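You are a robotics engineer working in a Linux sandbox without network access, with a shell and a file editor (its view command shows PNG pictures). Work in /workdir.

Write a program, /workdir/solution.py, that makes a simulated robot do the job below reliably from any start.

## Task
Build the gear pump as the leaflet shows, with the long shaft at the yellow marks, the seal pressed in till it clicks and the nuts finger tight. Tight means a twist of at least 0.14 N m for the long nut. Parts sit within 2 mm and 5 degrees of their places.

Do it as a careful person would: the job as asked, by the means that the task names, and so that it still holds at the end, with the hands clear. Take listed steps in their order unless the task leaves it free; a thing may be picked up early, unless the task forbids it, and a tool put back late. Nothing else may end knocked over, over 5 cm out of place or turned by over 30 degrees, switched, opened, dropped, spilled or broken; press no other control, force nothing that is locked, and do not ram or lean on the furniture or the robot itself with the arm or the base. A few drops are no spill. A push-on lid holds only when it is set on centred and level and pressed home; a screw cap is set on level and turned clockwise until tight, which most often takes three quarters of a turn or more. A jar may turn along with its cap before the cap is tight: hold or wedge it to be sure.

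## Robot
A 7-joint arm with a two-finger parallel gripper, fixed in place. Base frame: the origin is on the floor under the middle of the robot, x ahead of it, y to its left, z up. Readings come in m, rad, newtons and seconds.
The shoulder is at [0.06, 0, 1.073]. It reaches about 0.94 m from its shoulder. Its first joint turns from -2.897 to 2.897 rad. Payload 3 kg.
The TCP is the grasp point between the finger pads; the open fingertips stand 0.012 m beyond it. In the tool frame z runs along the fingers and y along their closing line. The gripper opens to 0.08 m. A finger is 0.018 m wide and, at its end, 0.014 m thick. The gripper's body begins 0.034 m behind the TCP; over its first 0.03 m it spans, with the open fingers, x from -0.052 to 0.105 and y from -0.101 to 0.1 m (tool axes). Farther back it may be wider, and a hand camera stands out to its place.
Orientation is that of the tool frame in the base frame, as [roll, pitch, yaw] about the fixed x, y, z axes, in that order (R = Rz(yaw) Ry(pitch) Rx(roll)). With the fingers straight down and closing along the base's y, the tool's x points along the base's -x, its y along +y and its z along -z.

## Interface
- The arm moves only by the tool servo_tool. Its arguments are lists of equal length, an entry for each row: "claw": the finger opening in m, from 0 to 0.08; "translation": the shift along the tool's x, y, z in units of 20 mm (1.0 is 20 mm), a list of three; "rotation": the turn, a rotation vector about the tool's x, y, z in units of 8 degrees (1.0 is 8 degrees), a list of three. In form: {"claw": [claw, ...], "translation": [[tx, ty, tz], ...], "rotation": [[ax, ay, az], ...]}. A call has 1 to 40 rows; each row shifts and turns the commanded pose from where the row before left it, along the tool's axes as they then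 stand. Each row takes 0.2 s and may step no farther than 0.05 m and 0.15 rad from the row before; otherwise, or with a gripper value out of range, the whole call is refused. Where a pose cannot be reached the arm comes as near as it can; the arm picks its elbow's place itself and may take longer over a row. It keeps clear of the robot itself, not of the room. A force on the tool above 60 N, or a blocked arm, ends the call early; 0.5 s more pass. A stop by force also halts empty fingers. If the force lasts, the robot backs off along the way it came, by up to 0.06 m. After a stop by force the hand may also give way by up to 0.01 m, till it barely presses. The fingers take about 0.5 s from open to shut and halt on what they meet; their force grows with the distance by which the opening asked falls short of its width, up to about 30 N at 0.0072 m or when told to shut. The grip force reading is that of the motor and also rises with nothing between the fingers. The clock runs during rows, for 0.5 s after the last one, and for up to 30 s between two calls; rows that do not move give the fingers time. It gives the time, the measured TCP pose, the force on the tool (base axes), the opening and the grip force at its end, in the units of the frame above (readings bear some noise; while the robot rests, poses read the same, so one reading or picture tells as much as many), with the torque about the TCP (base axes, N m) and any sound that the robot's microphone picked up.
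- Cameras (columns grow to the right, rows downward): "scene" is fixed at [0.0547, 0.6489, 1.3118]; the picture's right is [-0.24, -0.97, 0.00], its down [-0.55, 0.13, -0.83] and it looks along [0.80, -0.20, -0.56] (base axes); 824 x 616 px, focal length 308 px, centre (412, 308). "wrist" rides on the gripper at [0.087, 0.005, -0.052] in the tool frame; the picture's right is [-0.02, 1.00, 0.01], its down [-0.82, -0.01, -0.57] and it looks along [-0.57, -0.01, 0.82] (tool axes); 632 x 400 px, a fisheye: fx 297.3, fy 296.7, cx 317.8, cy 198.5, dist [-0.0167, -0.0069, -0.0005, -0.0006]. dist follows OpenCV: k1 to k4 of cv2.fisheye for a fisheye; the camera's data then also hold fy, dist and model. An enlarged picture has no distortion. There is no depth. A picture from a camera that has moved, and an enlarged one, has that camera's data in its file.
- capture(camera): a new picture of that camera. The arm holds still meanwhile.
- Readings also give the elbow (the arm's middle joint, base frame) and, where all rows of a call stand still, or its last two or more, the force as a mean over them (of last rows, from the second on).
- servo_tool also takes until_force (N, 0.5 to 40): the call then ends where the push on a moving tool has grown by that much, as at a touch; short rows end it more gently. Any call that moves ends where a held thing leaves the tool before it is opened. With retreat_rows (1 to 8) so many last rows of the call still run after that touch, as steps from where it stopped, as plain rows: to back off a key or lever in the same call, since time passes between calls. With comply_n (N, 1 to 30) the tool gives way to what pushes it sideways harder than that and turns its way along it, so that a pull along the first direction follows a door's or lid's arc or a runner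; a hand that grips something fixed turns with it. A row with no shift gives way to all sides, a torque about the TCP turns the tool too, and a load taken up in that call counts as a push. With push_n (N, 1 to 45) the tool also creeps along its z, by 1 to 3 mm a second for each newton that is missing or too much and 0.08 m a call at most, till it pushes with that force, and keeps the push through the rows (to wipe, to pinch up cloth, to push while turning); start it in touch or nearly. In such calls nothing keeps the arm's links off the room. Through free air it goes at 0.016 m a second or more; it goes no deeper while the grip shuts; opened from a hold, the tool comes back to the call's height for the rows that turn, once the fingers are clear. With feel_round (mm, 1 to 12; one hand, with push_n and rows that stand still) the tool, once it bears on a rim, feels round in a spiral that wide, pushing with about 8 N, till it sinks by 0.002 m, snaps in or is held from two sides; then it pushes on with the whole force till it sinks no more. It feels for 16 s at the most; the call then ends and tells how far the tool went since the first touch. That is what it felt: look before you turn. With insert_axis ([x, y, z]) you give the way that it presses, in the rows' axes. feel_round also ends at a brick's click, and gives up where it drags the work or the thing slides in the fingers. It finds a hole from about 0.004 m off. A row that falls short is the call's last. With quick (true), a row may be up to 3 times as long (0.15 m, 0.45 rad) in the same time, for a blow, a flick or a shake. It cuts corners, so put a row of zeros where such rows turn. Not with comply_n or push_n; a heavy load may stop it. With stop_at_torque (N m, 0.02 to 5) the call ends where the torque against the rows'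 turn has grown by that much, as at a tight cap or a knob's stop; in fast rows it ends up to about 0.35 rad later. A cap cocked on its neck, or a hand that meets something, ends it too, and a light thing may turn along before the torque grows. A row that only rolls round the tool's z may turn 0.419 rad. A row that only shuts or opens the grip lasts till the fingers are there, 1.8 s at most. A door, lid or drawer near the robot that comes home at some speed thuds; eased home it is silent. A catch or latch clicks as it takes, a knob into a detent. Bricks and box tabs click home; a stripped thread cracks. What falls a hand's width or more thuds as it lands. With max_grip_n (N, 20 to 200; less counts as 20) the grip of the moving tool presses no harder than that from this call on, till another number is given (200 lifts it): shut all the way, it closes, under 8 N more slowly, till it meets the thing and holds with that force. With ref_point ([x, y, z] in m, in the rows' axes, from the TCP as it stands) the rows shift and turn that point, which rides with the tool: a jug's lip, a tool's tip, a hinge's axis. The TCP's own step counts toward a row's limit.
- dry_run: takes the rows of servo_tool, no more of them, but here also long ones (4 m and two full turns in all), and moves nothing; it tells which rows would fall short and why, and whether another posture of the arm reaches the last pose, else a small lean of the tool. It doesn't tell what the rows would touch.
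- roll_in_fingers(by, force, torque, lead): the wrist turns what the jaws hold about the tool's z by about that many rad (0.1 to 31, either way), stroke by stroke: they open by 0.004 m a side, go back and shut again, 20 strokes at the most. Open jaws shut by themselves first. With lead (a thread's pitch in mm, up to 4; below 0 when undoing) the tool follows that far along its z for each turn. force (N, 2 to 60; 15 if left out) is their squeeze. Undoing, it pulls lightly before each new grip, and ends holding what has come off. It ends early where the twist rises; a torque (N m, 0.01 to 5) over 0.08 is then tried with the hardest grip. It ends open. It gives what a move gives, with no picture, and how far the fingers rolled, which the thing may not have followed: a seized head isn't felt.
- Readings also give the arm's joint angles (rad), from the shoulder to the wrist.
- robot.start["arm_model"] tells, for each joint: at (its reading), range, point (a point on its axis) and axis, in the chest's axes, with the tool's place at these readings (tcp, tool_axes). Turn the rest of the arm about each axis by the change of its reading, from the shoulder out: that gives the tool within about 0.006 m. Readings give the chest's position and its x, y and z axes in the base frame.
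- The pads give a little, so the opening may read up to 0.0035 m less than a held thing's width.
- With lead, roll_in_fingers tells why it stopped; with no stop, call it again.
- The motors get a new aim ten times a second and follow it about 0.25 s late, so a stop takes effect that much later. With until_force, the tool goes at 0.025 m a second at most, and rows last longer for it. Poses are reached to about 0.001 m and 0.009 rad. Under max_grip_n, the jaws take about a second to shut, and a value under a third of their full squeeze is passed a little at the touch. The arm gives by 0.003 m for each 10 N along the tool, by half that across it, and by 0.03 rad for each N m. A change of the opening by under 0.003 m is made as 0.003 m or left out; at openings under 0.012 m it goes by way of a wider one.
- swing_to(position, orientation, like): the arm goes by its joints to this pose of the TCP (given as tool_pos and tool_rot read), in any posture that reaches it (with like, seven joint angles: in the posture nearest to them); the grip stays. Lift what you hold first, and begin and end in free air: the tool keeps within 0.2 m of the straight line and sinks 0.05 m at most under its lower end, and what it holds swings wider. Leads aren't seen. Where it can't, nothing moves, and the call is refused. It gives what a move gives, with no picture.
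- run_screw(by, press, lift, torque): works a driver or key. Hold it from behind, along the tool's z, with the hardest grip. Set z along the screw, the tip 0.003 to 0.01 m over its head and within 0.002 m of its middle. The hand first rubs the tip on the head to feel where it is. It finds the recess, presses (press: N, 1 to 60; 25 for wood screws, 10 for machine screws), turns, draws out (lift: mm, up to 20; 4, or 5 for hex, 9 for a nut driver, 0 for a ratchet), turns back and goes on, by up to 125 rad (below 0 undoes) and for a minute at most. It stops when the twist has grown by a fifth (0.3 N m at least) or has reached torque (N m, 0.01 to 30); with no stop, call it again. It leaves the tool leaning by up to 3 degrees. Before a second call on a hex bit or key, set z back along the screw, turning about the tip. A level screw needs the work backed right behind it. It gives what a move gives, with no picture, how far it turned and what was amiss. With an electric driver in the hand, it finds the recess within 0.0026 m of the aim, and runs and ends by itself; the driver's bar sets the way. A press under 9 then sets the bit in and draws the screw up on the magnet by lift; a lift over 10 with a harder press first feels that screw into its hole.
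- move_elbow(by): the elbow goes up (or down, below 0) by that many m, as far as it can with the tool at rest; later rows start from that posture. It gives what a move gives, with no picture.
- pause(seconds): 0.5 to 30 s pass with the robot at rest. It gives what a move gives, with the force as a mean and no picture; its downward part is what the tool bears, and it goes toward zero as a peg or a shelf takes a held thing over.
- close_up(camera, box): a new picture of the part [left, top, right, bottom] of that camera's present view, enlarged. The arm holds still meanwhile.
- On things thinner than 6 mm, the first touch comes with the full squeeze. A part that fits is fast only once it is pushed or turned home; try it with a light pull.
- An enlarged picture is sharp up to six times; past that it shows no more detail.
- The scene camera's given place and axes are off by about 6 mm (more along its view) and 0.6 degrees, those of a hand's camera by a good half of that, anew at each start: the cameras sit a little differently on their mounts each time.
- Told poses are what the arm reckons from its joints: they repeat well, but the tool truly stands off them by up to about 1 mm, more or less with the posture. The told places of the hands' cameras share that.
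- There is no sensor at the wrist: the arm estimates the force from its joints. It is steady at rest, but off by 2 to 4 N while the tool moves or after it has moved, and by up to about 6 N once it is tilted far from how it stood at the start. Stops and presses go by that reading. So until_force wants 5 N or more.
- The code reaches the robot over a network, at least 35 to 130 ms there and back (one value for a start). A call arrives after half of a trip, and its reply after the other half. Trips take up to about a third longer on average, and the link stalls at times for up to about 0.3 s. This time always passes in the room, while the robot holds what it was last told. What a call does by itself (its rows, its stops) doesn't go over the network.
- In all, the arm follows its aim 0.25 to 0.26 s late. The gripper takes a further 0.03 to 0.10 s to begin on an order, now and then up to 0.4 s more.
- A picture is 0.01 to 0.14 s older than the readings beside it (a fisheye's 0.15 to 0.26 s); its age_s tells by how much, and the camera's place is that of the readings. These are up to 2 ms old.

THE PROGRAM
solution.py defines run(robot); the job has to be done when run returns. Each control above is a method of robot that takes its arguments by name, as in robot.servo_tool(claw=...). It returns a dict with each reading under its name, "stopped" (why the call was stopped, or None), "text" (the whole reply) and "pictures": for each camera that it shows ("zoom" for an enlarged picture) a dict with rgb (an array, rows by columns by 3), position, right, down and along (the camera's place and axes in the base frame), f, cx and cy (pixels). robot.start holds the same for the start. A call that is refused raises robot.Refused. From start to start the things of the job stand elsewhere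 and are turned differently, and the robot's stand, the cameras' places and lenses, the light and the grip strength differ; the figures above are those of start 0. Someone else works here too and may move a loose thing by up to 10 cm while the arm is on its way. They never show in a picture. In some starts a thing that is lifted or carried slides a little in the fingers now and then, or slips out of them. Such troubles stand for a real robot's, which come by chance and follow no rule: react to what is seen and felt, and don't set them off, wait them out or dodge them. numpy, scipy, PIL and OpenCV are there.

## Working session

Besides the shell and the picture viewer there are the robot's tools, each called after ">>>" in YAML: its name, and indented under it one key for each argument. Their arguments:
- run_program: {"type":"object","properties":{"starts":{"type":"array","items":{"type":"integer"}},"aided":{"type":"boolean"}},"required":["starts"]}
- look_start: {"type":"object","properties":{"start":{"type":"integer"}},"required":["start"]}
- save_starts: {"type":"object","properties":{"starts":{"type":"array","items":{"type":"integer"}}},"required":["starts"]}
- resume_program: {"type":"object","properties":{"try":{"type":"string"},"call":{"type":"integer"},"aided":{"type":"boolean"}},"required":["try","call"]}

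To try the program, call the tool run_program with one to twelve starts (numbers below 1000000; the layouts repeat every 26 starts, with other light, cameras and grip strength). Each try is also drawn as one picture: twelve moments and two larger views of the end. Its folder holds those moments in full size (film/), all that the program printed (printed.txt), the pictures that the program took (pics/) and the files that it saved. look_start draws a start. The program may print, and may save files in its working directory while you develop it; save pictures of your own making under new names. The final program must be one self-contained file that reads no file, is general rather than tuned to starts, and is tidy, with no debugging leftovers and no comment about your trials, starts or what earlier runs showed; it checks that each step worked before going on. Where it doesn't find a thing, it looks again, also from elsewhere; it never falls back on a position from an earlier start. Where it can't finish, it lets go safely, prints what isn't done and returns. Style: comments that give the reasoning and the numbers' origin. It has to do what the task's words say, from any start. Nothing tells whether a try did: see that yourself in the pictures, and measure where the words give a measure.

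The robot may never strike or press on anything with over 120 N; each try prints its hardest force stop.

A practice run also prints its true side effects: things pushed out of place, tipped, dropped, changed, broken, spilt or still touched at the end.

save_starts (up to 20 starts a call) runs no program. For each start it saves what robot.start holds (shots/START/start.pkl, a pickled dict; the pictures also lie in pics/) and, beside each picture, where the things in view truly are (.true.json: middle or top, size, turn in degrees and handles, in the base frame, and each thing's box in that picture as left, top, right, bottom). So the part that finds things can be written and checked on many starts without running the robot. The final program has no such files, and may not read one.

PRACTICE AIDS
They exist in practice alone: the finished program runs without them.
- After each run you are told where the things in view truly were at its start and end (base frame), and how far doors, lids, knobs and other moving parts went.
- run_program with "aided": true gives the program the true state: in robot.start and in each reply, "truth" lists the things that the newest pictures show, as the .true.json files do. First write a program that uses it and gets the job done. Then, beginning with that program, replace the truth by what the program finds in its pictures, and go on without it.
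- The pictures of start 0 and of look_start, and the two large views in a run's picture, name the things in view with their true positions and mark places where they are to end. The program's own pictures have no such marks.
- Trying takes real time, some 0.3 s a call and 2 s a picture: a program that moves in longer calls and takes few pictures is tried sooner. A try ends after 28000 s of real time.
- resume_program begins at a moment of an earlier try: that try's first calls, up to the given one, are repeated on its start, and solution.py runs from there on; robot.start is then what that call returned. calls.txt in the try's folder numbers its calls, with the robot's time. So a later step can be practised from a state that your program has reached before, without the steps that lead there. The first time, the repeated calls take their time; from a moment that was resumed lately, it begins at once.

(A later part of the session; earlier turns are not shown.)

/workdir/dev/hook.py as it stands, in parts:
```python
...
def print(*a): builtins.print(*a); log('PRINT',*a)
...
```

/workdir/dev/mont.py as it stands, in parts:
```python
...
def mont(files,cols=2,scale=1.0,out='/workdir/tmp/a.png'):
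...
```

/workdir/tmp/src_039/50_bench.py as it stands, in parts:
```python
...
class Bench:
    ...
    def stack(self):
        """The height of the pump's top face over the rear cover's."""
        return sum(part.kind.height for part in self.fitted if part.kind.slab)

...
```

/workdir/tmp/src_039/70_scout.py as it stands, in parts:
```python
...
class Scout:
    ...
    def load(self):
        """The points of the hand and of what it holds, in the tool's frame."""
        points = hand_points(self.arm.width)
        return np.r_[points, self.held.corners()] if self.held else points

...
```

>>> run_program:
  starts: [339,340,341,346,347,349,352,353,354,357,358,362]
  aided: false

```text
start 339: the program ran to its end; ended at 1325 s after 869 calls; force stops 0; side effects: none; picture: runs/040_start339/film.png
truly, at the start (base frame, m): drive gear middle [0.654, 0.39, 0.78], turned -39.0 degrees; idler gear middle [0.699, 0.353, 0.768], turned -39.0 degrees; journal bush middle [0.512, 0.273, 0.747], turned 86.0 degrees; dowel pin middle [0.744, 0.317, 0.764], turned 100.0 degrees; side plate middle [0.396, 0.608, 0.75], turned -39.0 degrees; journal bush middle [0.512, 0.354, 0.747], turned 27.0 degrees; side plate middle [0.288, 0.696, 0.75], turned -39.0 degrees; gear housing middle [0.32, 0.36, 0.75], turned 66.0 degrees; pump front cover middle [0.146, 0.482, 0.751], turned 106.0 degrees; thick washer middle [0.152, 0.554, 0.75], turned -55.0 degrees; thick washer middle [0.192, 0.523, 0.75], turned -32.0 degrees; thick washer middle [0.233, 0.49, 0.75], turned 137.0 degrees; thick washer middle [0.273, 0.455, 0.75], turned 126.0 degrees; shaft seal middle [0.751, 0.202, 0.745], turned -22.0 degrees; long nut middle [0.521, 0.234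, 0.747], turned 87.0 degrees; long nut middle [0.622, 0.253, 0.747], turned -128.0 degrees
truly, at the end (base frame, m): drive gear middle [0.511, 0.495, 0.807], turned -40.0 degrees; side plate middle [0.522, 0.487, 0.784], turned -39.0 degrees; side plate middle [0.522, 0.487, 0.808], turned -39.0 degrees; gear housing middle [0.522, 0.487, 0.796], turned 141.0 degrees; pump front cover middle [0.522, 0.487, 0.82], turned -39.0 degrees; thick washer middle [0.542, 0.445, 0.833], turned -95.0 degrees; thick washer middle [0.478, 0.499, 0.833], turned -101.0 degrees; thick washer middle [0.566, 0.476, 0.833], turned 96.0 degrees; thick washer middle [0.501, 0.528, 0.833], turned 91.0 degrees; shaft seal middle [0.511, 0.496, 0.829], turned 14.0 degrees; long nut middle [0.501, 0.528, 0.842], turned 121.0 degrees; long nut middle [0.566, 0.475, 0.842], turned -60.0 degrees; long nut middle [0.542, 0.446, 0.842], turned 121.0 degrees; long nut middle [0.477, 0.499, 0.842], turned -176.0 degrees; gear pump board middle [0.468, 0.42, 0.745], turned -39.0 degrees; pump rear cover middle [0.522, 0.487, 0.792], turned -39.0 degrees
The pump is built.

start 340: the program ran to its end; ended at 1268 s after 878 calls; force stops 0; side effects: none; picture: runs/040_start340/film.png
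truly, at the start (base frame, m): drive gear middle [0.758, 0.246, 0.786], turned -41.0 degrees; idler gear middle [0.8, 0.209, 0.775], turned -41.0 degrees; journal bush middle [0.703, 0.011, 0.753], turned 153.0 degrees; dowel pin middle [0.842, 0.172, 0.77], turned -120.0 degrees; side plate middle [0.515, 0.467, 0.757], turned -41.0 degrees; journal bush middle [0.55, 0.231, 0.753], turned -50.0 degrees; dowel pin middle [0.884, 0.135, 0.77], turned 16.0 degrees; side plate middle [0.414, 0.557, 0.757], turned -41.0 degrees; gear housing middle [0.428, 0.217, 0.757], turned -24.0 degrees; pump front cover middle [0.316, 0.582, 0.756], turned 54.0 degrees; thick washer middle [0.278, 0.425, 0.757], turned 126.0 degrees; thick washer middle [0.316, 0.391, 0.757], turned -26.0 degrees; thick washer middle [0.352, 0.358, 0.757], turned 148.0 degrees; thick washer middle [0.391, 0.324, 0.757], turned -42.0 degrees; shaft seal middle [0.817, 0.043, 0.752], turned 172.0 degrees; long nut middle [0.621, 0.158, 0.754], turned 174.0 degrees
truly, at the end (base frame, m): drive gear middle [0.625, 0.354, 0.812], turned -41.0 degrees; side plate middle [0.635, 0.345, 0.789], turned -42.0 degrees; side plate middle [0.635, 0.345, 0.813], turned -41.0 degrees; gear housing middle [0.635, 0.345, 0.801], turned -41.0 degrees; pump front cover middle [0.635, 0.346, 0.825], turned -42.0 degrees; thick washer middle [0.653, 0.304, 0.838], turned 99.0 degrees; thick washer middle [0.592, 0.359, 0.838], turned -22.0 degrees; thick washer middle [0.617, 0.386, 0.838], turned 137.0 degrees; thick washer middle [0.678, 0.332, 0.838], turned -68.0 degrees; shaft seal middle [0.625, 0.354, 0.833], turned -155.0 degrees; long nut middle [0.617, 0.386, 0.847], turned 154.0 degrees; long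 nut middle [0.653, 0.305, 0.847], turned 33.0 degrees; long nut middle [0.678, 0.332, 0.847], turned -146.0 degrees; long nut middle [0.592, 0.359, 0.847], turned 34.0 degrees; gear pump board middle [0.579, 0.282, 0.752], turned -41.0 degrees; pump rear cover middle [0.635, 0.345, 0.798], turned -42.0 degrees
side plate: the side plate slipped out of the fingers; trying again
The pump is built.

start 341: the program ran to its end; ended at 1243 s after 835 calls; force stops 0; side effects: none; picture: runs/040_start341/film.png
truly, at the start (base frame, m): drive gear middle [0.694, 0.289, 0.792], turned -48.0 degrees; idler gear middle [0.73, 0.249, 0.781], turned -48.0 degrees; journal bush middle [0.459, 0.207, 0.761], turned 61.0 degrees; dowel pin middle [0.771, 0.23, 0.777], turned -61.0 degrees; side plate middle [0.485, 0.527, 0.764], turned -48.0 degrees; journal bush middle [0.711, 0.029, 0.761], turned -56.0 degrees; dowel pin middle [0.803, 0.168, 0.777], turned 107.0 degrees; side plate middle [0.398, 0.624, 0.764], turned -48.0 degrees; gear housing middle [0.138, 0.544, 0.756], turned -104.0 degrees; pump front cover middle [0.391, 0.303, 0.765], turned 161.0 degrees; thick washer middle [0.252, 0.512, 0.764], turned -57.0 degrees; thick washer middle [0.286, 0.475, 0.764], turned -38.0 degrees; thick washer middle [0.318, 0.44, 0.764], turned -31.0 degrees; thick washer middle [0.351, 0.403, 0.764], turned -30.0 degrees; shaft seal middle [0.69, 0.176, 0.759], turned -39.0 degrees; long nut middle [0.497, 0.231, 0.761], turned -46.0 degrees
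truly, at the end (base frame, m): drive gear middle [0.58, 0.409, 0.817], turned -47.0 degrees; side plate middle [0.588, 0.4, 0.795], turned -48.0 degrees; side plate middle [0.589, 0.4, 0.818], turned -48.0 degrees; gear housing middle [0.588, 0.4, 0.807], turned 132.0 degrees; pump front cover middle [0.588, 0.399, 0.83], turned -48.0 degrees; thick washer middle [0.601, 0.359, 0.842], turned -91.0 degrees; thick washer middle [0.548, 0.417, 0.842], turned -85.0 degrees; thick washer middle [0.627, 0.382, 0.842], turned -65.0 degrees; thick washer middle [0.575, 0.441, 0.842], turned -69.0 degrees; shaft seal middle [0.58, 0.409, 0.838], turned -12.0 degrees; long nut middle [0.575, 0.441, 0.85], turned 117.0 degrees; long nut middle [0.601, 0.358, 0.85], turned -63.0 degrees; long nut middle [0.627, 0.382, 0.85], turned -66.0 degrees; long nut middle [0.549, 0.417, 0.85], turned -2.0 degrees; gear pump board middle [0.526, 0.343, 0.76], turned -48.0 degrees; pump rear cover middle [0.588, 0.4, 0.803], turned -48.0 degrees
The pump is built.

start 346: the program ran to its end; ended at 1272 s after 857 calls; force stops 0; side effects: none; picture: runs/040_start346/film.png
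truly, at the start (base frame, m): drive gear middle [0.844, 0.209, 0.78], turned -52.0 degrees; idler gear middle [0.877, 0.166, 0.769], turned -52.0 degrees; journal bush middle [0.655, 0.086, 0.749], turned -169.0 degrees; dowel pin middle [0.911, 0.124, 0.765], turned -107.0 degrees; side plate middle [0.652, 0.463, 0.752], turned -52.0 degrees; journal bush middle [0.612, 0.272, 0.749], turned 58.0 degrees; dowel pin middle [0.918, 0.084, 0.765], turned -44.0 degrees; side plate middle [0.571, 0.566, 0.752], turned -52.0 degrees; gear housing middle [0.589, 0.149, 0.752], turned 158.0 degrees; pump front cover middle [0.329, 0.501, 0.75], turned -144.0 degrees; thick washer middle [0.417, 0.463, 0.752], turned -44.0 degrees; thick washer middle [0.448, 0.427, 0.752], turned -60.0 degrees; thick washer middle [0.476, 0.388, 0.752], turned 126.0 degrees; thick washer middle [0.507, 0.348, 0.752], turned -54.0 degrees; shaft seal middle [0.845, 0.009, 0.747], turned -141.0 degrees; long nut middle [0.671, 0.132, 0.749], turned 133.0 degrees
truly, at the end (base frame, m): drive gear middle [0.735, 0.337, 0.805], turned -53.0 degrees; side plate middle [0.743, 0.326, 0.784], turned -53.0 degrees; side plate middle [0.743, 0.326, 0.806], turned -52.0 degrees; gear housing middle [0.743, 0.326, 0.795], turned 128.0 degrees; pump front cover middle [0.742, 0.327, 0.818], turned -52.0 degrees; thick washer middle [0.753, 0.285, 0.83], turned -82.0 degrees; thick washer middle [0.704, 0.347, 0.83], turned -67.0 degrees; thick washer middle [0.781, 0.307, 0.83], turned 104.0 degrees; thick washer middle [0.733, 0.369, 0.83], turned -77.0 degrees; shaft seal middle [0.735, 0.337, 0.826], turned -119.0 degrees; long nut middle [0.753, 0.284, 0.839], turned 141.0 degrees; long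 nut middle [0.733, 0.369, 0.839], turned -101.0 degrees; long nut middle [0.781, 0.306, 0.839], turned 20.0 degrees; long nut middle [0.704, 0.347, 0.839], turned 23.0 degrees; gear pump board middle [0.679, 0.275, 0.747], turned -52.0 degrees; pump rear cover middle [0.743, 0.326, 0.791], turned -52.0 degrees
The pump is built.

start 347: the program ran to its end; ended at 1352 s after 943 calls; force stops 0; side effects: none; picture: runs/040_start347/film.png
truly, at the start (base frame, m): drive gear middle [0.724, 0.432, 0.781], turned -42.0 degrees; idler gear middle [0.767, 0.394, 0.77], turned -42.0 degrees; journal bush middle [0.785, 0.28, 0.748], turned 99.0 degrees; dowel pin middle [0.787, 0.349, 0.765], turned 132.0 degrees; side plate middle [0.477, 0.66, 0.751], turned -42.0 degrees; journal bush middle [0.514, 0.426, 0.748], turned 35.0 degrees; dowel pin middle [0.853, 0.317, 0.765], turned 33.0 degrees; side plate middle [0.373, 0.752, 0.751], turned -42.0 degrees; gear housing middle [0.413, 0.577, 0.751], turned -46.0 degrees; pump front cover middle [0.375, 0.413, 0.752], turned -98.0 degrees; thick washer middle [0.232, 0.618, 0.751], turned 152.0 degrees; thick washer middle [0.271, 0.583, 0.751], turned -26.0 degrees; thick washer middle [0.309, 0.548, 0.751], turned 111.0 degrees; thick washer middle [0.349, 0.515, 0.751], turned -26.0 degrees; shaft seal middle [0.739, 0.293, 0.746], turned 74.0 degrees; long nut middle [0.587, 0.247, 0.748], turned -88.0 degrees
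truly, at the end (base frame, m): drive gear middle [0.588, 0.543, 0.808], turned -42.0 degrees; side plate middle [0.598, 0.534, 0.785], turned -42.0 degrees; side plate middle [0.598, 0.534, 0.809], turned -42.0 degrees; gear housing middle [0.598, 0.534, 0.797], turned -42.0 degrees; pump front cover middle [0.598, 0.534, 0.822], turned -42.0 degrees; thick washer middle [0.616, 0.492, 0.834], turned 124.0 degrees; thick washer middle [0.555, 0.548, 0.834], turned -45.0 degrees; thick washer middle [0.642, 0.521, 0.834], turned 84.0 degrees; thick washer middle [0.58, 0.576, 0.834], turned -68.0 degrees; shaft seal middle [0.588, 0.543, 0.83], turned 103.0 degrees; long nut middle [0.58, 0.576, 0.843], turned -134.0 degrees; long nut middle [0.642, 0.52, 0.843], turned -81.0 degrees; long nut middle [0.617, 0.492, 0.843], turned 106.0 degrees; long nut middle [0.555, 0.548, 0.843], turned 103.0 degrees; gear pump board middle [0.54, 0.47, 0.747], turned -42.0 degrees; pump rear cover middle [0.598, 0.534, 0.793], turned -42.0 degrees
seal: the seal slipped out of the fingers; trying again
washer: the washer slipped out of the fingers; trying again
The pump is built.

start 349: the program ran to its end; ended at 1445 s after 912 calls; force stops 0; side effects: none; picture: runs/040_start349/film.png
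truly, at the start (base frame, m): drive gear middle [0.806, 0.28, 0.792], turned -52.0 degrees; idler gear middle [0.841, 0.235, 0.78], turned -52.0 degrees; journal bush middle [0.714, 0.056, 0.759], turned 77.0 degrees; dowel pin middle [0.877, 0.19, 0.776], turned 138.0 degrees; side plate middle [0.604, 0.546, 0.762], turned -52.0 degrees; journal bush middle [0.871, 0.102, 0.759], turned 130.0 degrees; dowel pin middle [0.912, 0.145, 0.776], turned 7.0 degrees; side plate middle [0.519, 0.655, 0.762], turned -52.0 degrees; gear housing middle [0.525, 0.313, 0.762], turned 32.0 degrees; pump front cover middle [0.409, 0.665, 0.763], turned 43.0 degrees; thick washer middle [0.359, 0.549, 0.762], turned -75.0 degrees; thick washer middle [0.39, 0.509, 0.762], turned 105.0 degrees; thick washer middle [0.421, 0.469, 0.762], turned -52.0 degrees; thick washer middle [0.452, 0.428, 0.762], turned -39.0 degrees; shaft seal middle [0.85, 0.071, 0.757], turned -176.0 degrees; long nut middle [0.609, 0.165, 0.759], turned -66.0 degrees
truly, at the end (base frame, m): drive gear middle [0.693, 0.413, 0.818], turned -52.0 degrees; side plate middle [0.701, 0.402, 0.795], turned -52.0 degrees; side plate middle [0.701, 0.402, 0.819], turned -52.0 degrees; gear housing middle [0.701, 0.402, 0.807], turned -52.0 degrees; pump front cover middle [0.701, 0.402, 0.832], turned -52.0 degrees; thick washer middle [0.66, 0.424, 0.845], turned -92.0 degrees; thick washer middle [0.741, 0.381, 0.845], turned 83.0 degrees; thick washer middle [0.711, 0.358, 0.845], turned -84.0 degrees; thick washer middle [0.69, 0.446, 0.845], turned -61.0 degrees; shaft seal middle [0.692, 0.412, 0.84], turned -153.0 degrees; long nut middle [0.69, 0.446, 0.854], turned 39.0 degrees; long nut middle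 [0.711, 0.358, 0.854], turned 54.0 degrees; long nut middle [0.66, 0.423, 0.854], turned -138.0 degrees; long nut middle [0.741, 0.381, 0.854], turned -4.0 degrees; gear pump board middle [0.633, 0.349, 0.757], turned -52.0 degrees; pump rear cover middle [0.7, 0.402, 0.804], turned -52.0 degrees
side plate: the side plate slipped out of the fingers; trying again
washer: the washer slipped out of the fingers; trying again
The pump is built.

start 352: the program ran to its end; ended at 1425 s after 924 calls; force stops 0; side effects: none; picture: runs/040_start352/film.png
truly, at the start (base frame, m): drive gear middle [0.818, 0.206, 0.785], turned -51.0 degrees; idler gear middle [0.853, 0.163, 0.774], turned -51.0 degrees; journal bush middle [0.87, 0.008, 0.753], turned 116.0 degrees; dowel pin middle [0.888, 0.119, 0.77], turned 69.0 degrees; side plate middle [0.619, 0.46, 0.756], turned -51.0 degrees; journal bush middle [0.618, 0.039, 0.746], turned 48.0 degrees; dowel pin middle [0.928, 0.101, 0.77], turned -169.0 degrees; side plate middle [0.535, 0.563, 0.756], turned -51.0 degrees; gear housing middle [0.692, 0.132, 0.756], turned 81.0 degrees; pump front cover middle [0.334, 0.392, 0.756], turned -17.0 degrees; thick washer middle [0.38, 0.458, 0.756], turned -70.0 degrees; thick washer middle [0.413, 0.419, 0.756], turned -40.0 degrees; thick washer middle [0.443, 0.381, 0.756], turned 134.0 degrees; thick washer middle [0.476, 0.34, 0.756], turned -43.0 degrees; shaft seal middle [0.844, 0.087, 0.752], turned 10.0 degrees; long nut middle [0.607, 0.124, 0.754], turned -73.0 degrees
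truly, at the end (base frame, m): drive gear middle [0.706, 0.329, 0.811], turned -52.0 degrees; side plate middle [0.714, 0.319, 0.789], turned -51.0 degrees; side plate middle [0.714, 0.319, 0.812], turned -51.0 degrees; gear housing middle [0.714, 0.319, 0.8], turned 129.0 degrees; pump front cover middle [0.714, 0.319, 0.824], turned -51.0 degrees; thick washer middle [0.725, 0.276, 0.837], turned -107.0 degrees; thick washer middle [0.674, 0.339, 0.837], turned -32.0 degrees; thick washer middle [0.753, 0.3, 0.837], turned 117.0 degrees; thick washer middle [0.703, 0.362, 0.837], turned -84.0 degrees; shaft seal middle [0.706, 0.329, 0.832], turned 35.0 degrees; long nut middle [0.703, 0.362, 0.845], turned 123.0 degrees; long nut middle [0.725, 0.277, 0.845], turned -52.0 degrees; long nut middle [0.753, 0.3, 0.845], turned -53.0 degrees; long nut middle [0.675, 0.339, 0.845], turned -171.0 degrees; gear pump board middle [0.65, 0.269, 0.752], turned -51.0 degrees; pump rear cover middle [0.714, 0.319, 0.797], turned -51.0 degrees
nut: the nut is not where it was; trying again
The pump is built.

start 353: the program ran to its end; ended at 1294 s after 908 calls; force stops 0; side effects: none; picture: runs/040_start353/film.png
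truly, at the start (base frame, m): drive gear middle [0.724, 0.29, 0.79], turned -41.0 degrees; idler gear middle [0.765, 0.254, 0.78], turned -41.0 degrees; journal bush middle [0.615, 0.107, 0.759], turned -138.0 degrees; dowel pin middle [0.805, 0.219, 0.775], turned -41.0 degrees; side plate middle [0.493, 0.499, 0.762], turned -41.0 degrees; journal bush middle [0.808, 0.18, 0.759], turned 138.0 degrees; dowel pin middle [0.838, 0.165, 0.775], turned 153.0 degrees; side plate middle [0.395, 0.584, 0.762], turned -41.0 degrees; gear housing middle [0.414, 0.433, 0.762], turned 143.0 degrees; pump front cover middle [0.496, 0.304, 0.763], turned -146.0 degrees; thick washer middle [0.266, 0.458, 0.762], turned 130.0 degrees; thick washer middle [0.302, 0.428, 0.762], turned 135.0 degrees; thick washer middle [0.338, 0.395, 0.762], turned 136.0 degrees; thick washer middle [0.374, 0.363, 0.762], turned 121.0 degrees; shaft seal middle [0.797, 0.084, 0.758], turned -78.0 degrees; long nut middle [0.618, 0.231, 0.759], turned 136.0 degrees
truly, at the end (base frame, m): drive gear middle [0.598, 0.392, 0.815], turned -6.0 degrees; side plate middle [0.607, 0.384, 0.794], turned -42.0 degrees; side plate middle [0.607, 0.384, 0.816], turned -41.0 degrees; gear housing middle [0.607, 0.384, 0.805], turned 139.0 degrees; pump front cover middle [0.607, 0.384, 0.828], turned -41.0 degrees; thick washer middle [0.624, 0.346, 0.84], turned 93.0 degrees; thick washer middle [0.567, 0.396, 0.84], turned 63.0 degrees; thick washer middle [0.648, 0.371, 0.84], turned 109.0 degrees; thick washer middle [0.59, 0.423, 0.84], turned 95.0 degrees; shaft seal middle [0.598, 0.392, 0.835], turned -45.0 degrees; long nut middle [0.59, 0.423, 0.848], turned 22.0 degrees; long nut middle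 [0.648, 0.372, 0.848], turned -159.0 degrees; long nut middle [0.625, 0.345, 0.848], turned -159.0 degrees; long nut middle [0.567, 0.397, 0.848], turned -97.0 degrees; gear pump board middle [0.553, 0.323, 0.758], turned -41.0 degrees; pump rear cover middle [0.607, 0.384, 0.801], turned -41.0 degrees
side plate: the side plate slipped out of the fingers; trying again
washer: the washer slipped out of the fingers; trying again
The pump is built.

start 354: the program ran to its end; ended at 1226 s after 829 calls; force stops 0; side effects: none; picture: runs/040_start354/film.png
truly, at the start (base frame, m): drive gear middle [0.665, 0.388, 0.791], turned -40.0 degrees; idler gear middle [0.708, 0.352, 0.78], turned -40.0 degrees; journal bush middle [0.682, 0.157, 0.759], turned -114.0 degrees; dowel pin middle [0.751, 0.316, 0.775], turned -51.0 degrees; side plate middle [0.417, 0.599, 0.762], turned -40.0 degrees; journal bush middle [0.413, 0.314, 0.759], turned 159.0 degrees; dowel pin middle [0.794, 0.281, 0.775], turned 161.0 degrees; side plate middle [0.313, 0.685, 0.762], turned -40.0 degrees; gear housing middle [0.394, 0.396, 0.762], turned 159.0 degrees; pump front cover middle [0.155, 0.617, 0.763], turned 154.0 degrees; thick washer middle [0.181, 0.55, 0.762], turned -53.0 degrees; thick washer middle [0.221, 0.517, 0.762], turned -25.0 degrees; thick washer middle [0.258, 0.486, 0.762], turned 151.0 degrees; thick washer middle [0.299, 0.453, 0.762], turned 146.0 degrees; shaft seal middle [0.699, 0.234, 0.757], turned 179.0 degrees; long nut middle [0.496, 0.189, 0.751], turned -85.0 degrees
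truly, at the end (base frame, m): drive gear middle [0.529, 0.49, 0.817], turned -39.0 degrees; side plate middle [0.539, 0.482, 0.794], turned -40.0 degrees; side plate middle [0.539, 0.482, 0.818], turned -40.0 degrees; gear housing middle [0.539, 0.482, 0.806], turned 140.0 degrees; pump front cover middle [0.539, 0.481, 0.83], turned -40.0 degrees; thick washer middle [0.559, 0.442, 0.843], turned -93.0 degrees; thick washer middle [0.496, 0.493, 0.843], turned -90.0 degrees; thick washer middle [0.582, 0.47, 0.843], turned 111.0 degrees; thick washer middle [0.52, 0.521, 0.843], turned 136.0 degrees; shaft seal middle [0.529, 0.49, 0.838], turned -161.0 degrees; long nut middle [0.52, 0.522, 0.851], turned -54.0 degrees; long nut middle [0.559, 0.442, 0.851], turned -22.0 degrees; long nut middle [0.582, 0.47, 0.851], turned -178.0 degrees; long nut middle [0.496, 0.493, 0.851], turned -44.0 degrees; gear pump board middle [0.485, 0.417, 0.757], turned -40.0 degrees; pump rear cover middle [0.539, 0.482, 0.802], turned -40.0 degrees
The pump is built.

start 357: the program ran to its end; ended at 1229 s after 859 calls; force stops 0; side effects: none; picture: runs/040_start357/film.png
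truly, at the start (base frame, m): drive gear middle [0.715, 0.259, 0.788], turned -49.0 degrees; idler gear middle [0.75, 0.219, 0.778], turned -49.0 degrees; journal bush middle [0.43, 0.238, 0.757], turned -140.0 degrees; dowel pin middle [0.784, 0.151, 0.773], turned -55.0 degrees; side plate middle [0.512, 0.5, 0.76], turned -49.0 degrees; journal bush middle [0.475, 0.186, 0.757], turned 32.0 degrees; dowel pin middle [0.834, 0.149, 0.773], turned 156.0 degrees; side plate middle [0.426, 0.599, 0.76], turned -49.0 degrees; gear housing middle [0.26, 0.594, 0.757], turned -51.0 degrees; pump front cover middle [0.386, 0.291, 0.761], turned -6.0 degrees; thick washer middle [0.28, 0.49, 0.76], turned -40.0 degrees; thick washer middle [0.311, 0.455, 0.76], turned -64.0 degrees; thick washer middle [0.343, 0.416, 0.76], turned 120.0 degrees; thick washer middle [0.375, 0.381, 0.76], turned 131.0 degrees; shaft seal middle [0.764, 0.128, 0.755], turned 0.0 degrees; long nut middle [0.571, 0.175, 0.757], turned 130.0 degrees
truly, at the end (base frame, m): drive gear middle [0.602, 0.376, 0.813], turned -49.0 degrees; side plate middle [0.61, 0.367, 0.792], turned -49.0 degrees; side plate middle [0.61, 0.366, 0.814], turned -50.0 degrees; gear housing middle [0.61, 0.367, 0.803], turned -50.0 degrees; pump front cover middle [0.61, 0.366, 0.826], turned -50.0 degrees; thick washer middle [0.622, 0.325, 0.838], turned -75.0 degrees; thick washer middle [0.572, 0.384, 0.838], turned -53.0 degrees; thick washer middle [0.649, 0.348, 0.838], turned 85.0 degrees; thick washer middle [0.599, 0.407, 0.838], turned 81.0 degrees; shaft seal middle [0.602, 0.376, 0.834], turned 25.0 degrees; long nut middle [0.598, 0.408, 0.847], turned 43.0 degrees; long nut middle [0.649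, 0.348, 0.847], turned -137.0 degrees; long nut middle [0.571, 0.385, 0.847], turned 46.0 degrees; long nut middle [0.622, 0.325, 0.847], turned -16.0 degrees; gear pump board middle [0.548, 0.316, 0.756], turned -49.0 degrees; pump rear cover middle [0.61, 0.367, 0.799], turned -50.0 degrees
The pump is built.

start 358: the program ran to its end; ended at 1328 s after 852 calls; force stops 0; side effects: none; picture: runs/040_start358/film.png
truly, at the start (base frame, m): drive gear middle [0.763, 0.248, 0.788], turned -45.0 degrees; idler gear middle [0.803, 0.207, 0.776], turned -45.0 degrees; journal bush middle [0.64, 0.003, 0.75], turned -109.0 degrees; dowel pin middle [0.829, 0.153, 0.772], turned 54.0 degrees; side plate middle [0.534, 0.486, 0.758], turned -45.0 degrees; journal bush middle [0.459, 0.228, 0.755], turned 33.0 degrees; dowel pin middle [0.883, 0.127, 0.772], turned -10.0 degrees; side plate middle [0.437, 0.583, 0.758], turned -45.0 degrees; gear housing middle [0.552, 0.27, 0.758], turned 93.0 degrees; pump front cover middle [0.301, 0.571, 0.758], turned -137.0 degrees; thick washer middle [0.293, 0.459, 0.758], turned -49.0 degrees; thick washer middle [0.327, 0.423, 0.758], turned 138.0 degrees; thick washer middle [0.363, 0.387, 0.758], turned 148.0 degrees; thick washer middle [0.399, 0.349, 0.758], turned 126.0 degrees; shaft seal middle [0.845, 0.114, 0.753], turned 45.0 degrees; long nut middle [0.599, 0.076, 0.755], turned -79.0 degrees
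truly, at the end (base frame, m): drive gear middle [0.638, 0.363, 0.814], turned -46.0 degrees; side plate middle [0.647, 0.354, 0.791], turned -46.0 degrees; side plate middle [0.647, 0.354, 0.815], turned -46.0 degrees; gear housing middle [0.647, 0.354, 0.803], turned 134.0 degrees; pump front cover middle [0.646, 0.354, 0.827], turned -46.0 degrees; thick washer middle [0.662, 0.312, 0.84], turned -81.0 degrees; thick washer middle [0.605, 0.37, 0.84], turned 122.0 degrees; thick washer middle [0.689, 0.338, 0.84], turned 118.0 degrees; thick washer middle [0.632, 0.396, 0.84], turned 139.0 degrees; shaft seal middle [0.637, 0.363, 0.835], turned 60.0 degrees; long nut middle [0.632, 0.396, 0.849], turned -96.0 degrees; long nut middle [0.662, 0.311, 0.849], turned 23.0 degrees; long nut middle [0.689, 0.337, 0.849], turned -38.0 degrees; long nut middle [0.605, 0.371, 0.849], turned 136.0 degrees; gear pump board middle [0.585, 0.295, 0.754], turned -45.0 degrees; pump rear cover middle [0.647, 0.354, 0.799], turned -46.0 degrees
The pump is built.

start 362: the program ran to its end; ended at 1487 s after 919 calls; force stops 0; side effects: none; picture: runs/040_start362/film.png
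truly, at the start (base frame, m): drive gear middle [0.682, 0.319, 0.789], turned -47.0 degrees; idler gear middle [0.719, 0.279, 0.778], turned -47.0 degrees; journal bush middle [0.335, 0.361, 0.758], turned 25.0 degrees; dowel pin middle [0.755, 0.24, 0.774], turned -47.0 degrees; side plate middle [0.473, 0.554, 0.761], turned -47.0 degrees; journal bush middle [0.709, 0.002, 0.75], turned 40.0 degrees; dowel pin middle [0.808, 0.187, 0.774], turned 57.0 degrees; side plate middle [0.385, 0.65, 0.761], turned -47.0 degrees; gear housing middle [0.458, 0.347, 0.761], turned 60.0 degrees; pump front cover middle [0.348, 0.299, 0.759], turned 24.0 degrees; thick washer middle [0.242, 0.538, 0.761], turned -51.0 degrees; thick washer middle [0.275, 0.501, 0.761], turned -36.0 degrees; thick washer middle [0.306, 0.467, 0.761], turned -58.0 degrees; thick washer middle [0.34, 0.431, 0.761], turned -46.0 degrees; shaft seal middle [0.742, 0.193, 0.756], turned -136.0 degrees; long nut middle [0.474, 0.172, 0.75], turned -45.0 degrees
truly, at the end (base frame, m): drive gear middle [0.566, 0.435, 0.814], turned -47.0 degrees; side plate middle [0.574, 0.425, 0.792], turned -48.0 degrees; side plate middle [0.574, 0.425, 0.814], turned -48.0 degrees; gear housing middle [0.574, 0.425, 0.803], turned 132.0 degrees; pump front cover middle [0.574, 0.425, 0.827], turned -48.0 degrees; thick washer middle [0.587, 0.385, 0.839], turned -99.0 degrees; thick washer middle [0.535, 0.442, 0.839], turned -54.0 degrees; thick washer middle [0.613, 0.408, 0.839], turned -91.0 degrees; thick washer middle [0.561, 0.466, 0.839], turned -48.0 degrees; shaft seal middle [0.565, 0.435, 0.834], turned -109.0 degrees; long nut middle [0.535, 0.443, 0.847], turned 96.0 degrees; long nut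 middle [0.561, 0.466, 0.847], turned -149.0 degrees; long nut middle [0.613, 0.409, 0.847], turned -148.0 degrees; long nut middle [0.587, 0.385, 0.847], turned 154.0 degrees; gear pump board middle [0.515, 0.371, 0.756], turned -48.0 degrees; pump rear cover middle [0.574, 0.426, 0.8], turned -48.0 degrees
The pump is built.
```

```bash
cd /workdir; ls runs/040_start347 runs/040_start347/film; cmp solution.py runs/040_start347/solution.py && echo same; cat dev/mont.py
```

```text
runs/040_start347:
calls.txt
film
film.png
pics
printed.txt
solution.py

runs/040_start347/film:
00_0s.png
01_36s.png
02_115s.png
03_164s.png
04_226s.png
05_319s.png
06_491s.png
07_672s.png
08_827s.png
09_967s.png
10_1195s.png
11_1352s.png
same
import cv2,sys,numpy as np,os
def mont(files,cols=2,scale=1.0,out='/workdir/tmp/a.png'):
    ims=[]
    for f in files:
        im=cv2.imread(f) if isinstance(f,str) else f
        if scale!=1: im=cv2.resize(im,None,fx=scale,fy=scale,interpolation=cv2.INTER_AREA if scale<1 else cv2.INTER_CUBIC)
        if isinstance(f,str): cv2.putText(im,os.path.basename(f)[:-4],(4,14),0,.45,(0,255,255),1)
        ims.append(im)
    H=max(i.shape[0] for i in ims);W=max(i.shape[1] for i in ims)
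    rows=-(-len(ims)//cols)
    M=np.zeros((rows*H,cols*W,3),np.uint8)
    for k,i in enumerate(ims): M[k//cols*H:k//cols*H+i.shape[0],k%cols*W:k%cols*W+i.shape[1]]=i
    cv2.imwrite(out,M)
if __name__=='__main__':
    mont(sys.argv[4:],int(sys.argv[2]),float(sys.argv[3]),'/workdir/tmp/%s.png'%sys.argv[1])
```

View /workdir/runs/040_start347/film.png

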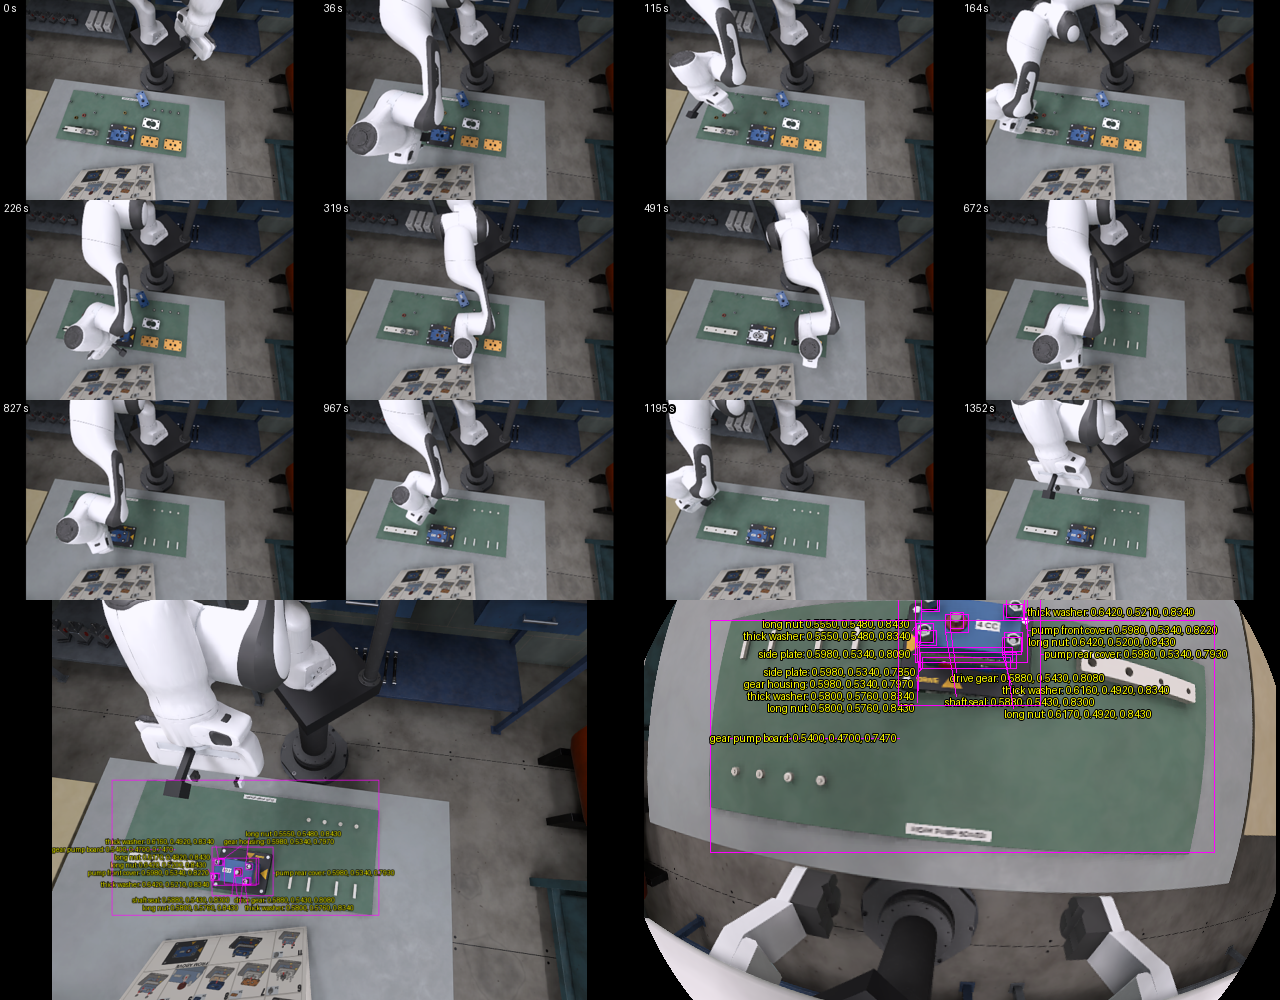

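```bash
cd /workdir; ls runs | head -20; ls runs/00[0-5]*/pics | head -60; ls shots | wc -l; ls runs/040_start347/pics | head -5;  ls runs/040_start347/pics | wc -l
```

```text
003_start20
004_start0
005_start0
006_start0
006_start15
006_start6
007_start5
008_start104
008_start105
008_start106
008_start107
008_start108
008_start110
008_start111
008_start112
008_start113
008_start114
008_start115
008_start116
009_start117
runs/003_start20/pics:
000_scene.json
000_scene.png
000_wrist.json
000_wrist.png

runs/004_start0/pics:
000_scene.json
000_scene.png
000_wrist.json
000_wrist.png
002_wrist.json
002_wrist.png
003_zoom.json
003_zoom.png
004_zoom.json
004_zoom.png
005_zoom.json
005_zoom.png
006_zoom.json
006_zoom.png
007_zoom.json
007_zoom.png
009_zoom.json
009_zoom.png
012_zoom.json
012_zoom.png
014_zoom.json
014_zoom.png
017_zoom.json
017_zoom.png
019_zoom.json
019_zoom.png
021_zoom.json
021_zoom.png
024_zoom.json
024_zoom.png

runs/005_start0/pics:
000_scene.json
000_scene.png
000_wrist.json
000_wrist.png
070_zoom.json
070_zoom.png
073_zoom.json
073_zoom.png
077_zoom.json
077_zoom.png
078_wrist.json
078_wrist.png
079_scene.json
079_scene.png
31
000_scene.json
000_scene.png
000_wrist.json
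000_wrist.png
005_wrist.json
448
```

```bash
cd /workdir && cmp solution.py tmp/solution_039.py && echo intact; cat runs/040_start347/pics/000_scene.json | head -30; cat dev/py
```

```text
intact
{"position": [0.3991, 0.6487, 1.4608], "right": [-0.8283, 0.5604, 0.0], "down": [0.5401, 0.7983, -0.2666], "along": [-0.1494, -0.2208, -0.9638], "f": 346.1, "cx": 412.0, "cy": 308.0, "age_s": 0.129}#!/bin/bash
cd /workdir; OPENBLAS_NUM_THREADS=1 PYTHONPATH=$PYTHONPATH:/workdir/dev timeout ${TO:-500} python3 "$@" 2>&1 | sed -u 's/  */ /g; s/\. / /g; s/\.\]/]/g; s/np.float64//g; s/\[ /[/g'
```

View /workdir/runs/040_start347/pics/000_scene.png

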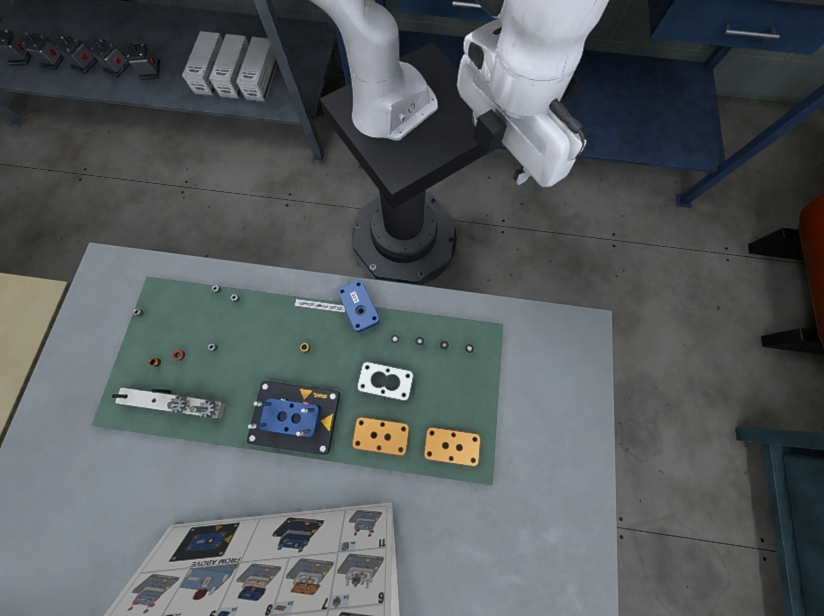

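```bash
cd /workdir && ls shots | tr '\n' ' '; ls shots/0 shots/0/pics; python3 - <<'E'
import json
t=json.load(open('/workdir/shots/0/pics/000_scene.true.json'))
t=t if isinstance(t,list) else t.get('things',t)
for x in t:
    s=json.dumps(x)
    if any(k in s for k in('leaflet','board','rear')): print(s[:400])
E
dev/py dev/mont.py a 4 0.6 runs/004_start0/pics/00[2-7]_*.png
```

```text
0 1 10 11 12 13 14 15 16 17 18 19 2 20 21 22 23 24 25 26 27 3 319 336 4 5 52 6 7 8 9 shots/0:
pics
start.pkl

shots/0/pics:
000_scene.json
000_scene.png
000_scene.true.json
000_wrist.json
000_wrist.png
000_wrist.true.json
```

View /workdir/tmp/a.png

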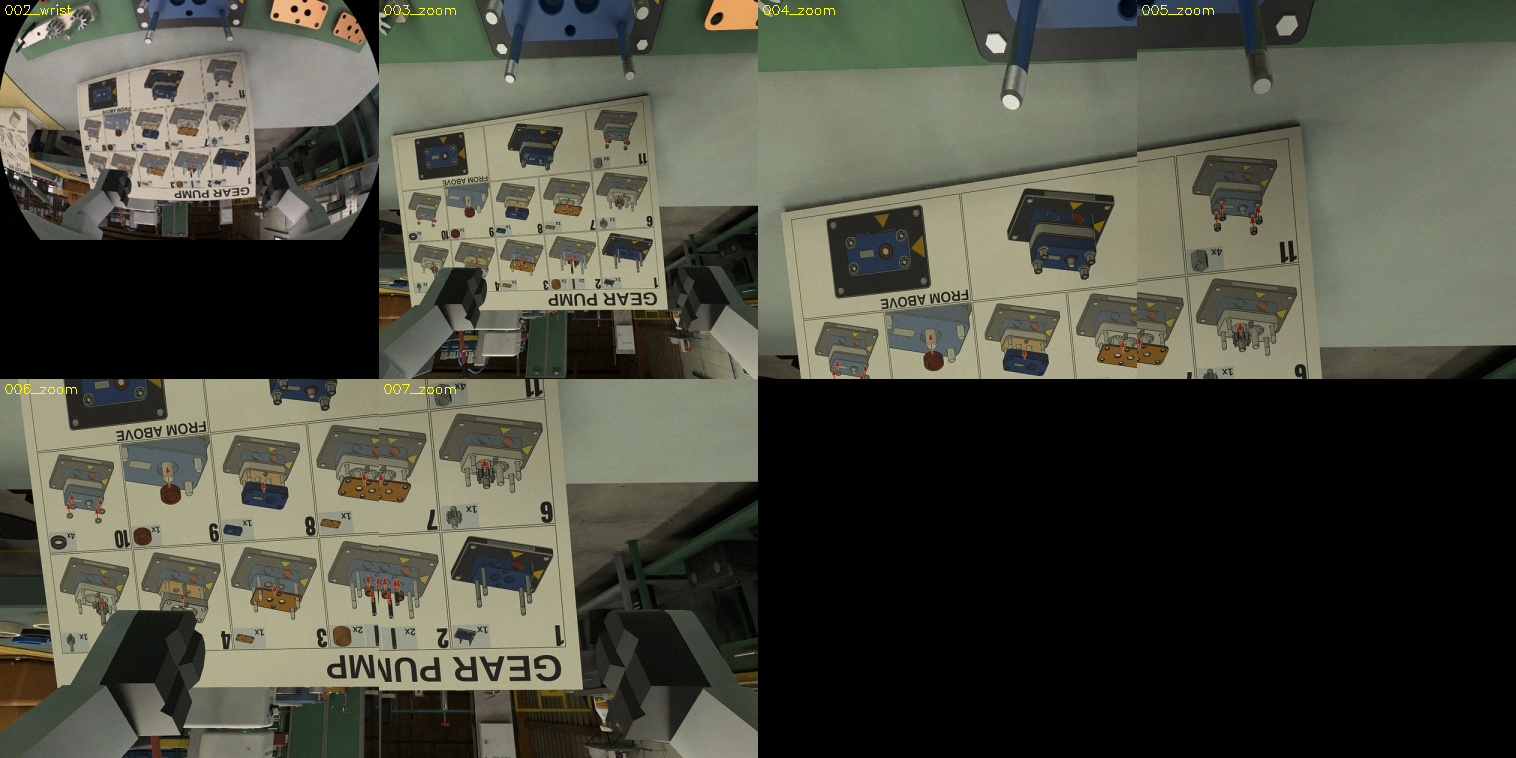

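```bash
cd /workdir && cat > dev/leaf.py <<'E'
import json,glob,cv2,numpy as np
from mont import mont
J={339:(.522,.487,.792,-39),340:(.635,.345,.798,-42),341:(.588,.4,.803,-48),346:(.743,.326,.791,-52),347:(.598,.534,.793,-42),349:(.7,.402,.804,-52),
352:(.714,.319,.797,-51),353:(.607,.384,.801,-41),354:(.539,.482,.802,-40),357:(.61,.367,.799,-50),358:(.647,.354,.799,-46),362:(.574,.426,.8,-48)}
def proj(c,P):
    q=(P-np.array(c['position']))@np.c_[c['right'],c['down'],c['along']]
    if 'dist' in c:
        r=np.hypot(q[...,0],q[...,1]);t=np.arctan2(r,q[...,2]);d=t*(1+sum(k*t**(2*i+2) for i,k in enumerate(c['dist'])))
        return np.stack([c['cx']+c['f']*d*q[...,0]/r,c['cy']+c['f']*d*q[...,1]/r],-1)
    z=np.maximum(q[...,2],1e-3)
    return np.stack([c['cx']+c['f']*q[...,0]/z,c['cy']+c['f']*q[...,1]/z],-1)
out=[]
for s,(x,y,z,a) in J.items():
    a=np.radians(a);U=np.array([np.cos(a),np.sin(a),0]);V=np.array([-np.sin(a),np.cos(a),0]);W=V*.48+np.array([0,0,.877])
    o=np.array([x,y,z-.06])+V*.15
    uu,ww=np.meshgrid(np.linspace(-.3,.3,500),np.linspace(.33,-.07,333))
    P=o+uu[...,None]*U+ww[...,None]*W
    best=(0,None)
    for f in glob.glob(f'runs/040_start{s}/pics/*.json'):
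        if 'true' in f: continue
        c=json.load(open(f));p=proj(c,P[60:280:20,100:400:20])
        ins=(p[...,0]>0)&(p[...,0]<2*c['cx'])&(p[...,1]>0)&(p[...,1]<2*c['cy'])
        d1,d2=p[1:,:-1]-p[:-1,:-1],p[:-1,1:]-p[:-1,:-1]
        area=-(d1[...,0]*d2[...,1]-d1[...,1]*d2[...,0])
        sc=(np.clip(area,0,300)**.5*ins[:-1,:-1]).mean()*ins.mean()
        if sc>best[0]: best=(sc,f,c)
    im=cv2.imread(best[1][:-5]+'.png');r=cv2.remap(im,proj(best[2],P).astype(np.float32),None,cv2.INTER_CUBIC)
    cv2.putText(r,f'{s} {best[1].split("/")[-1][:-5]}',(4,14),0,.45,(0,255,255),1);out.append(r)
mont(out,3)
E
dev/py dev/leaf.py
```

```text
(no output)
```

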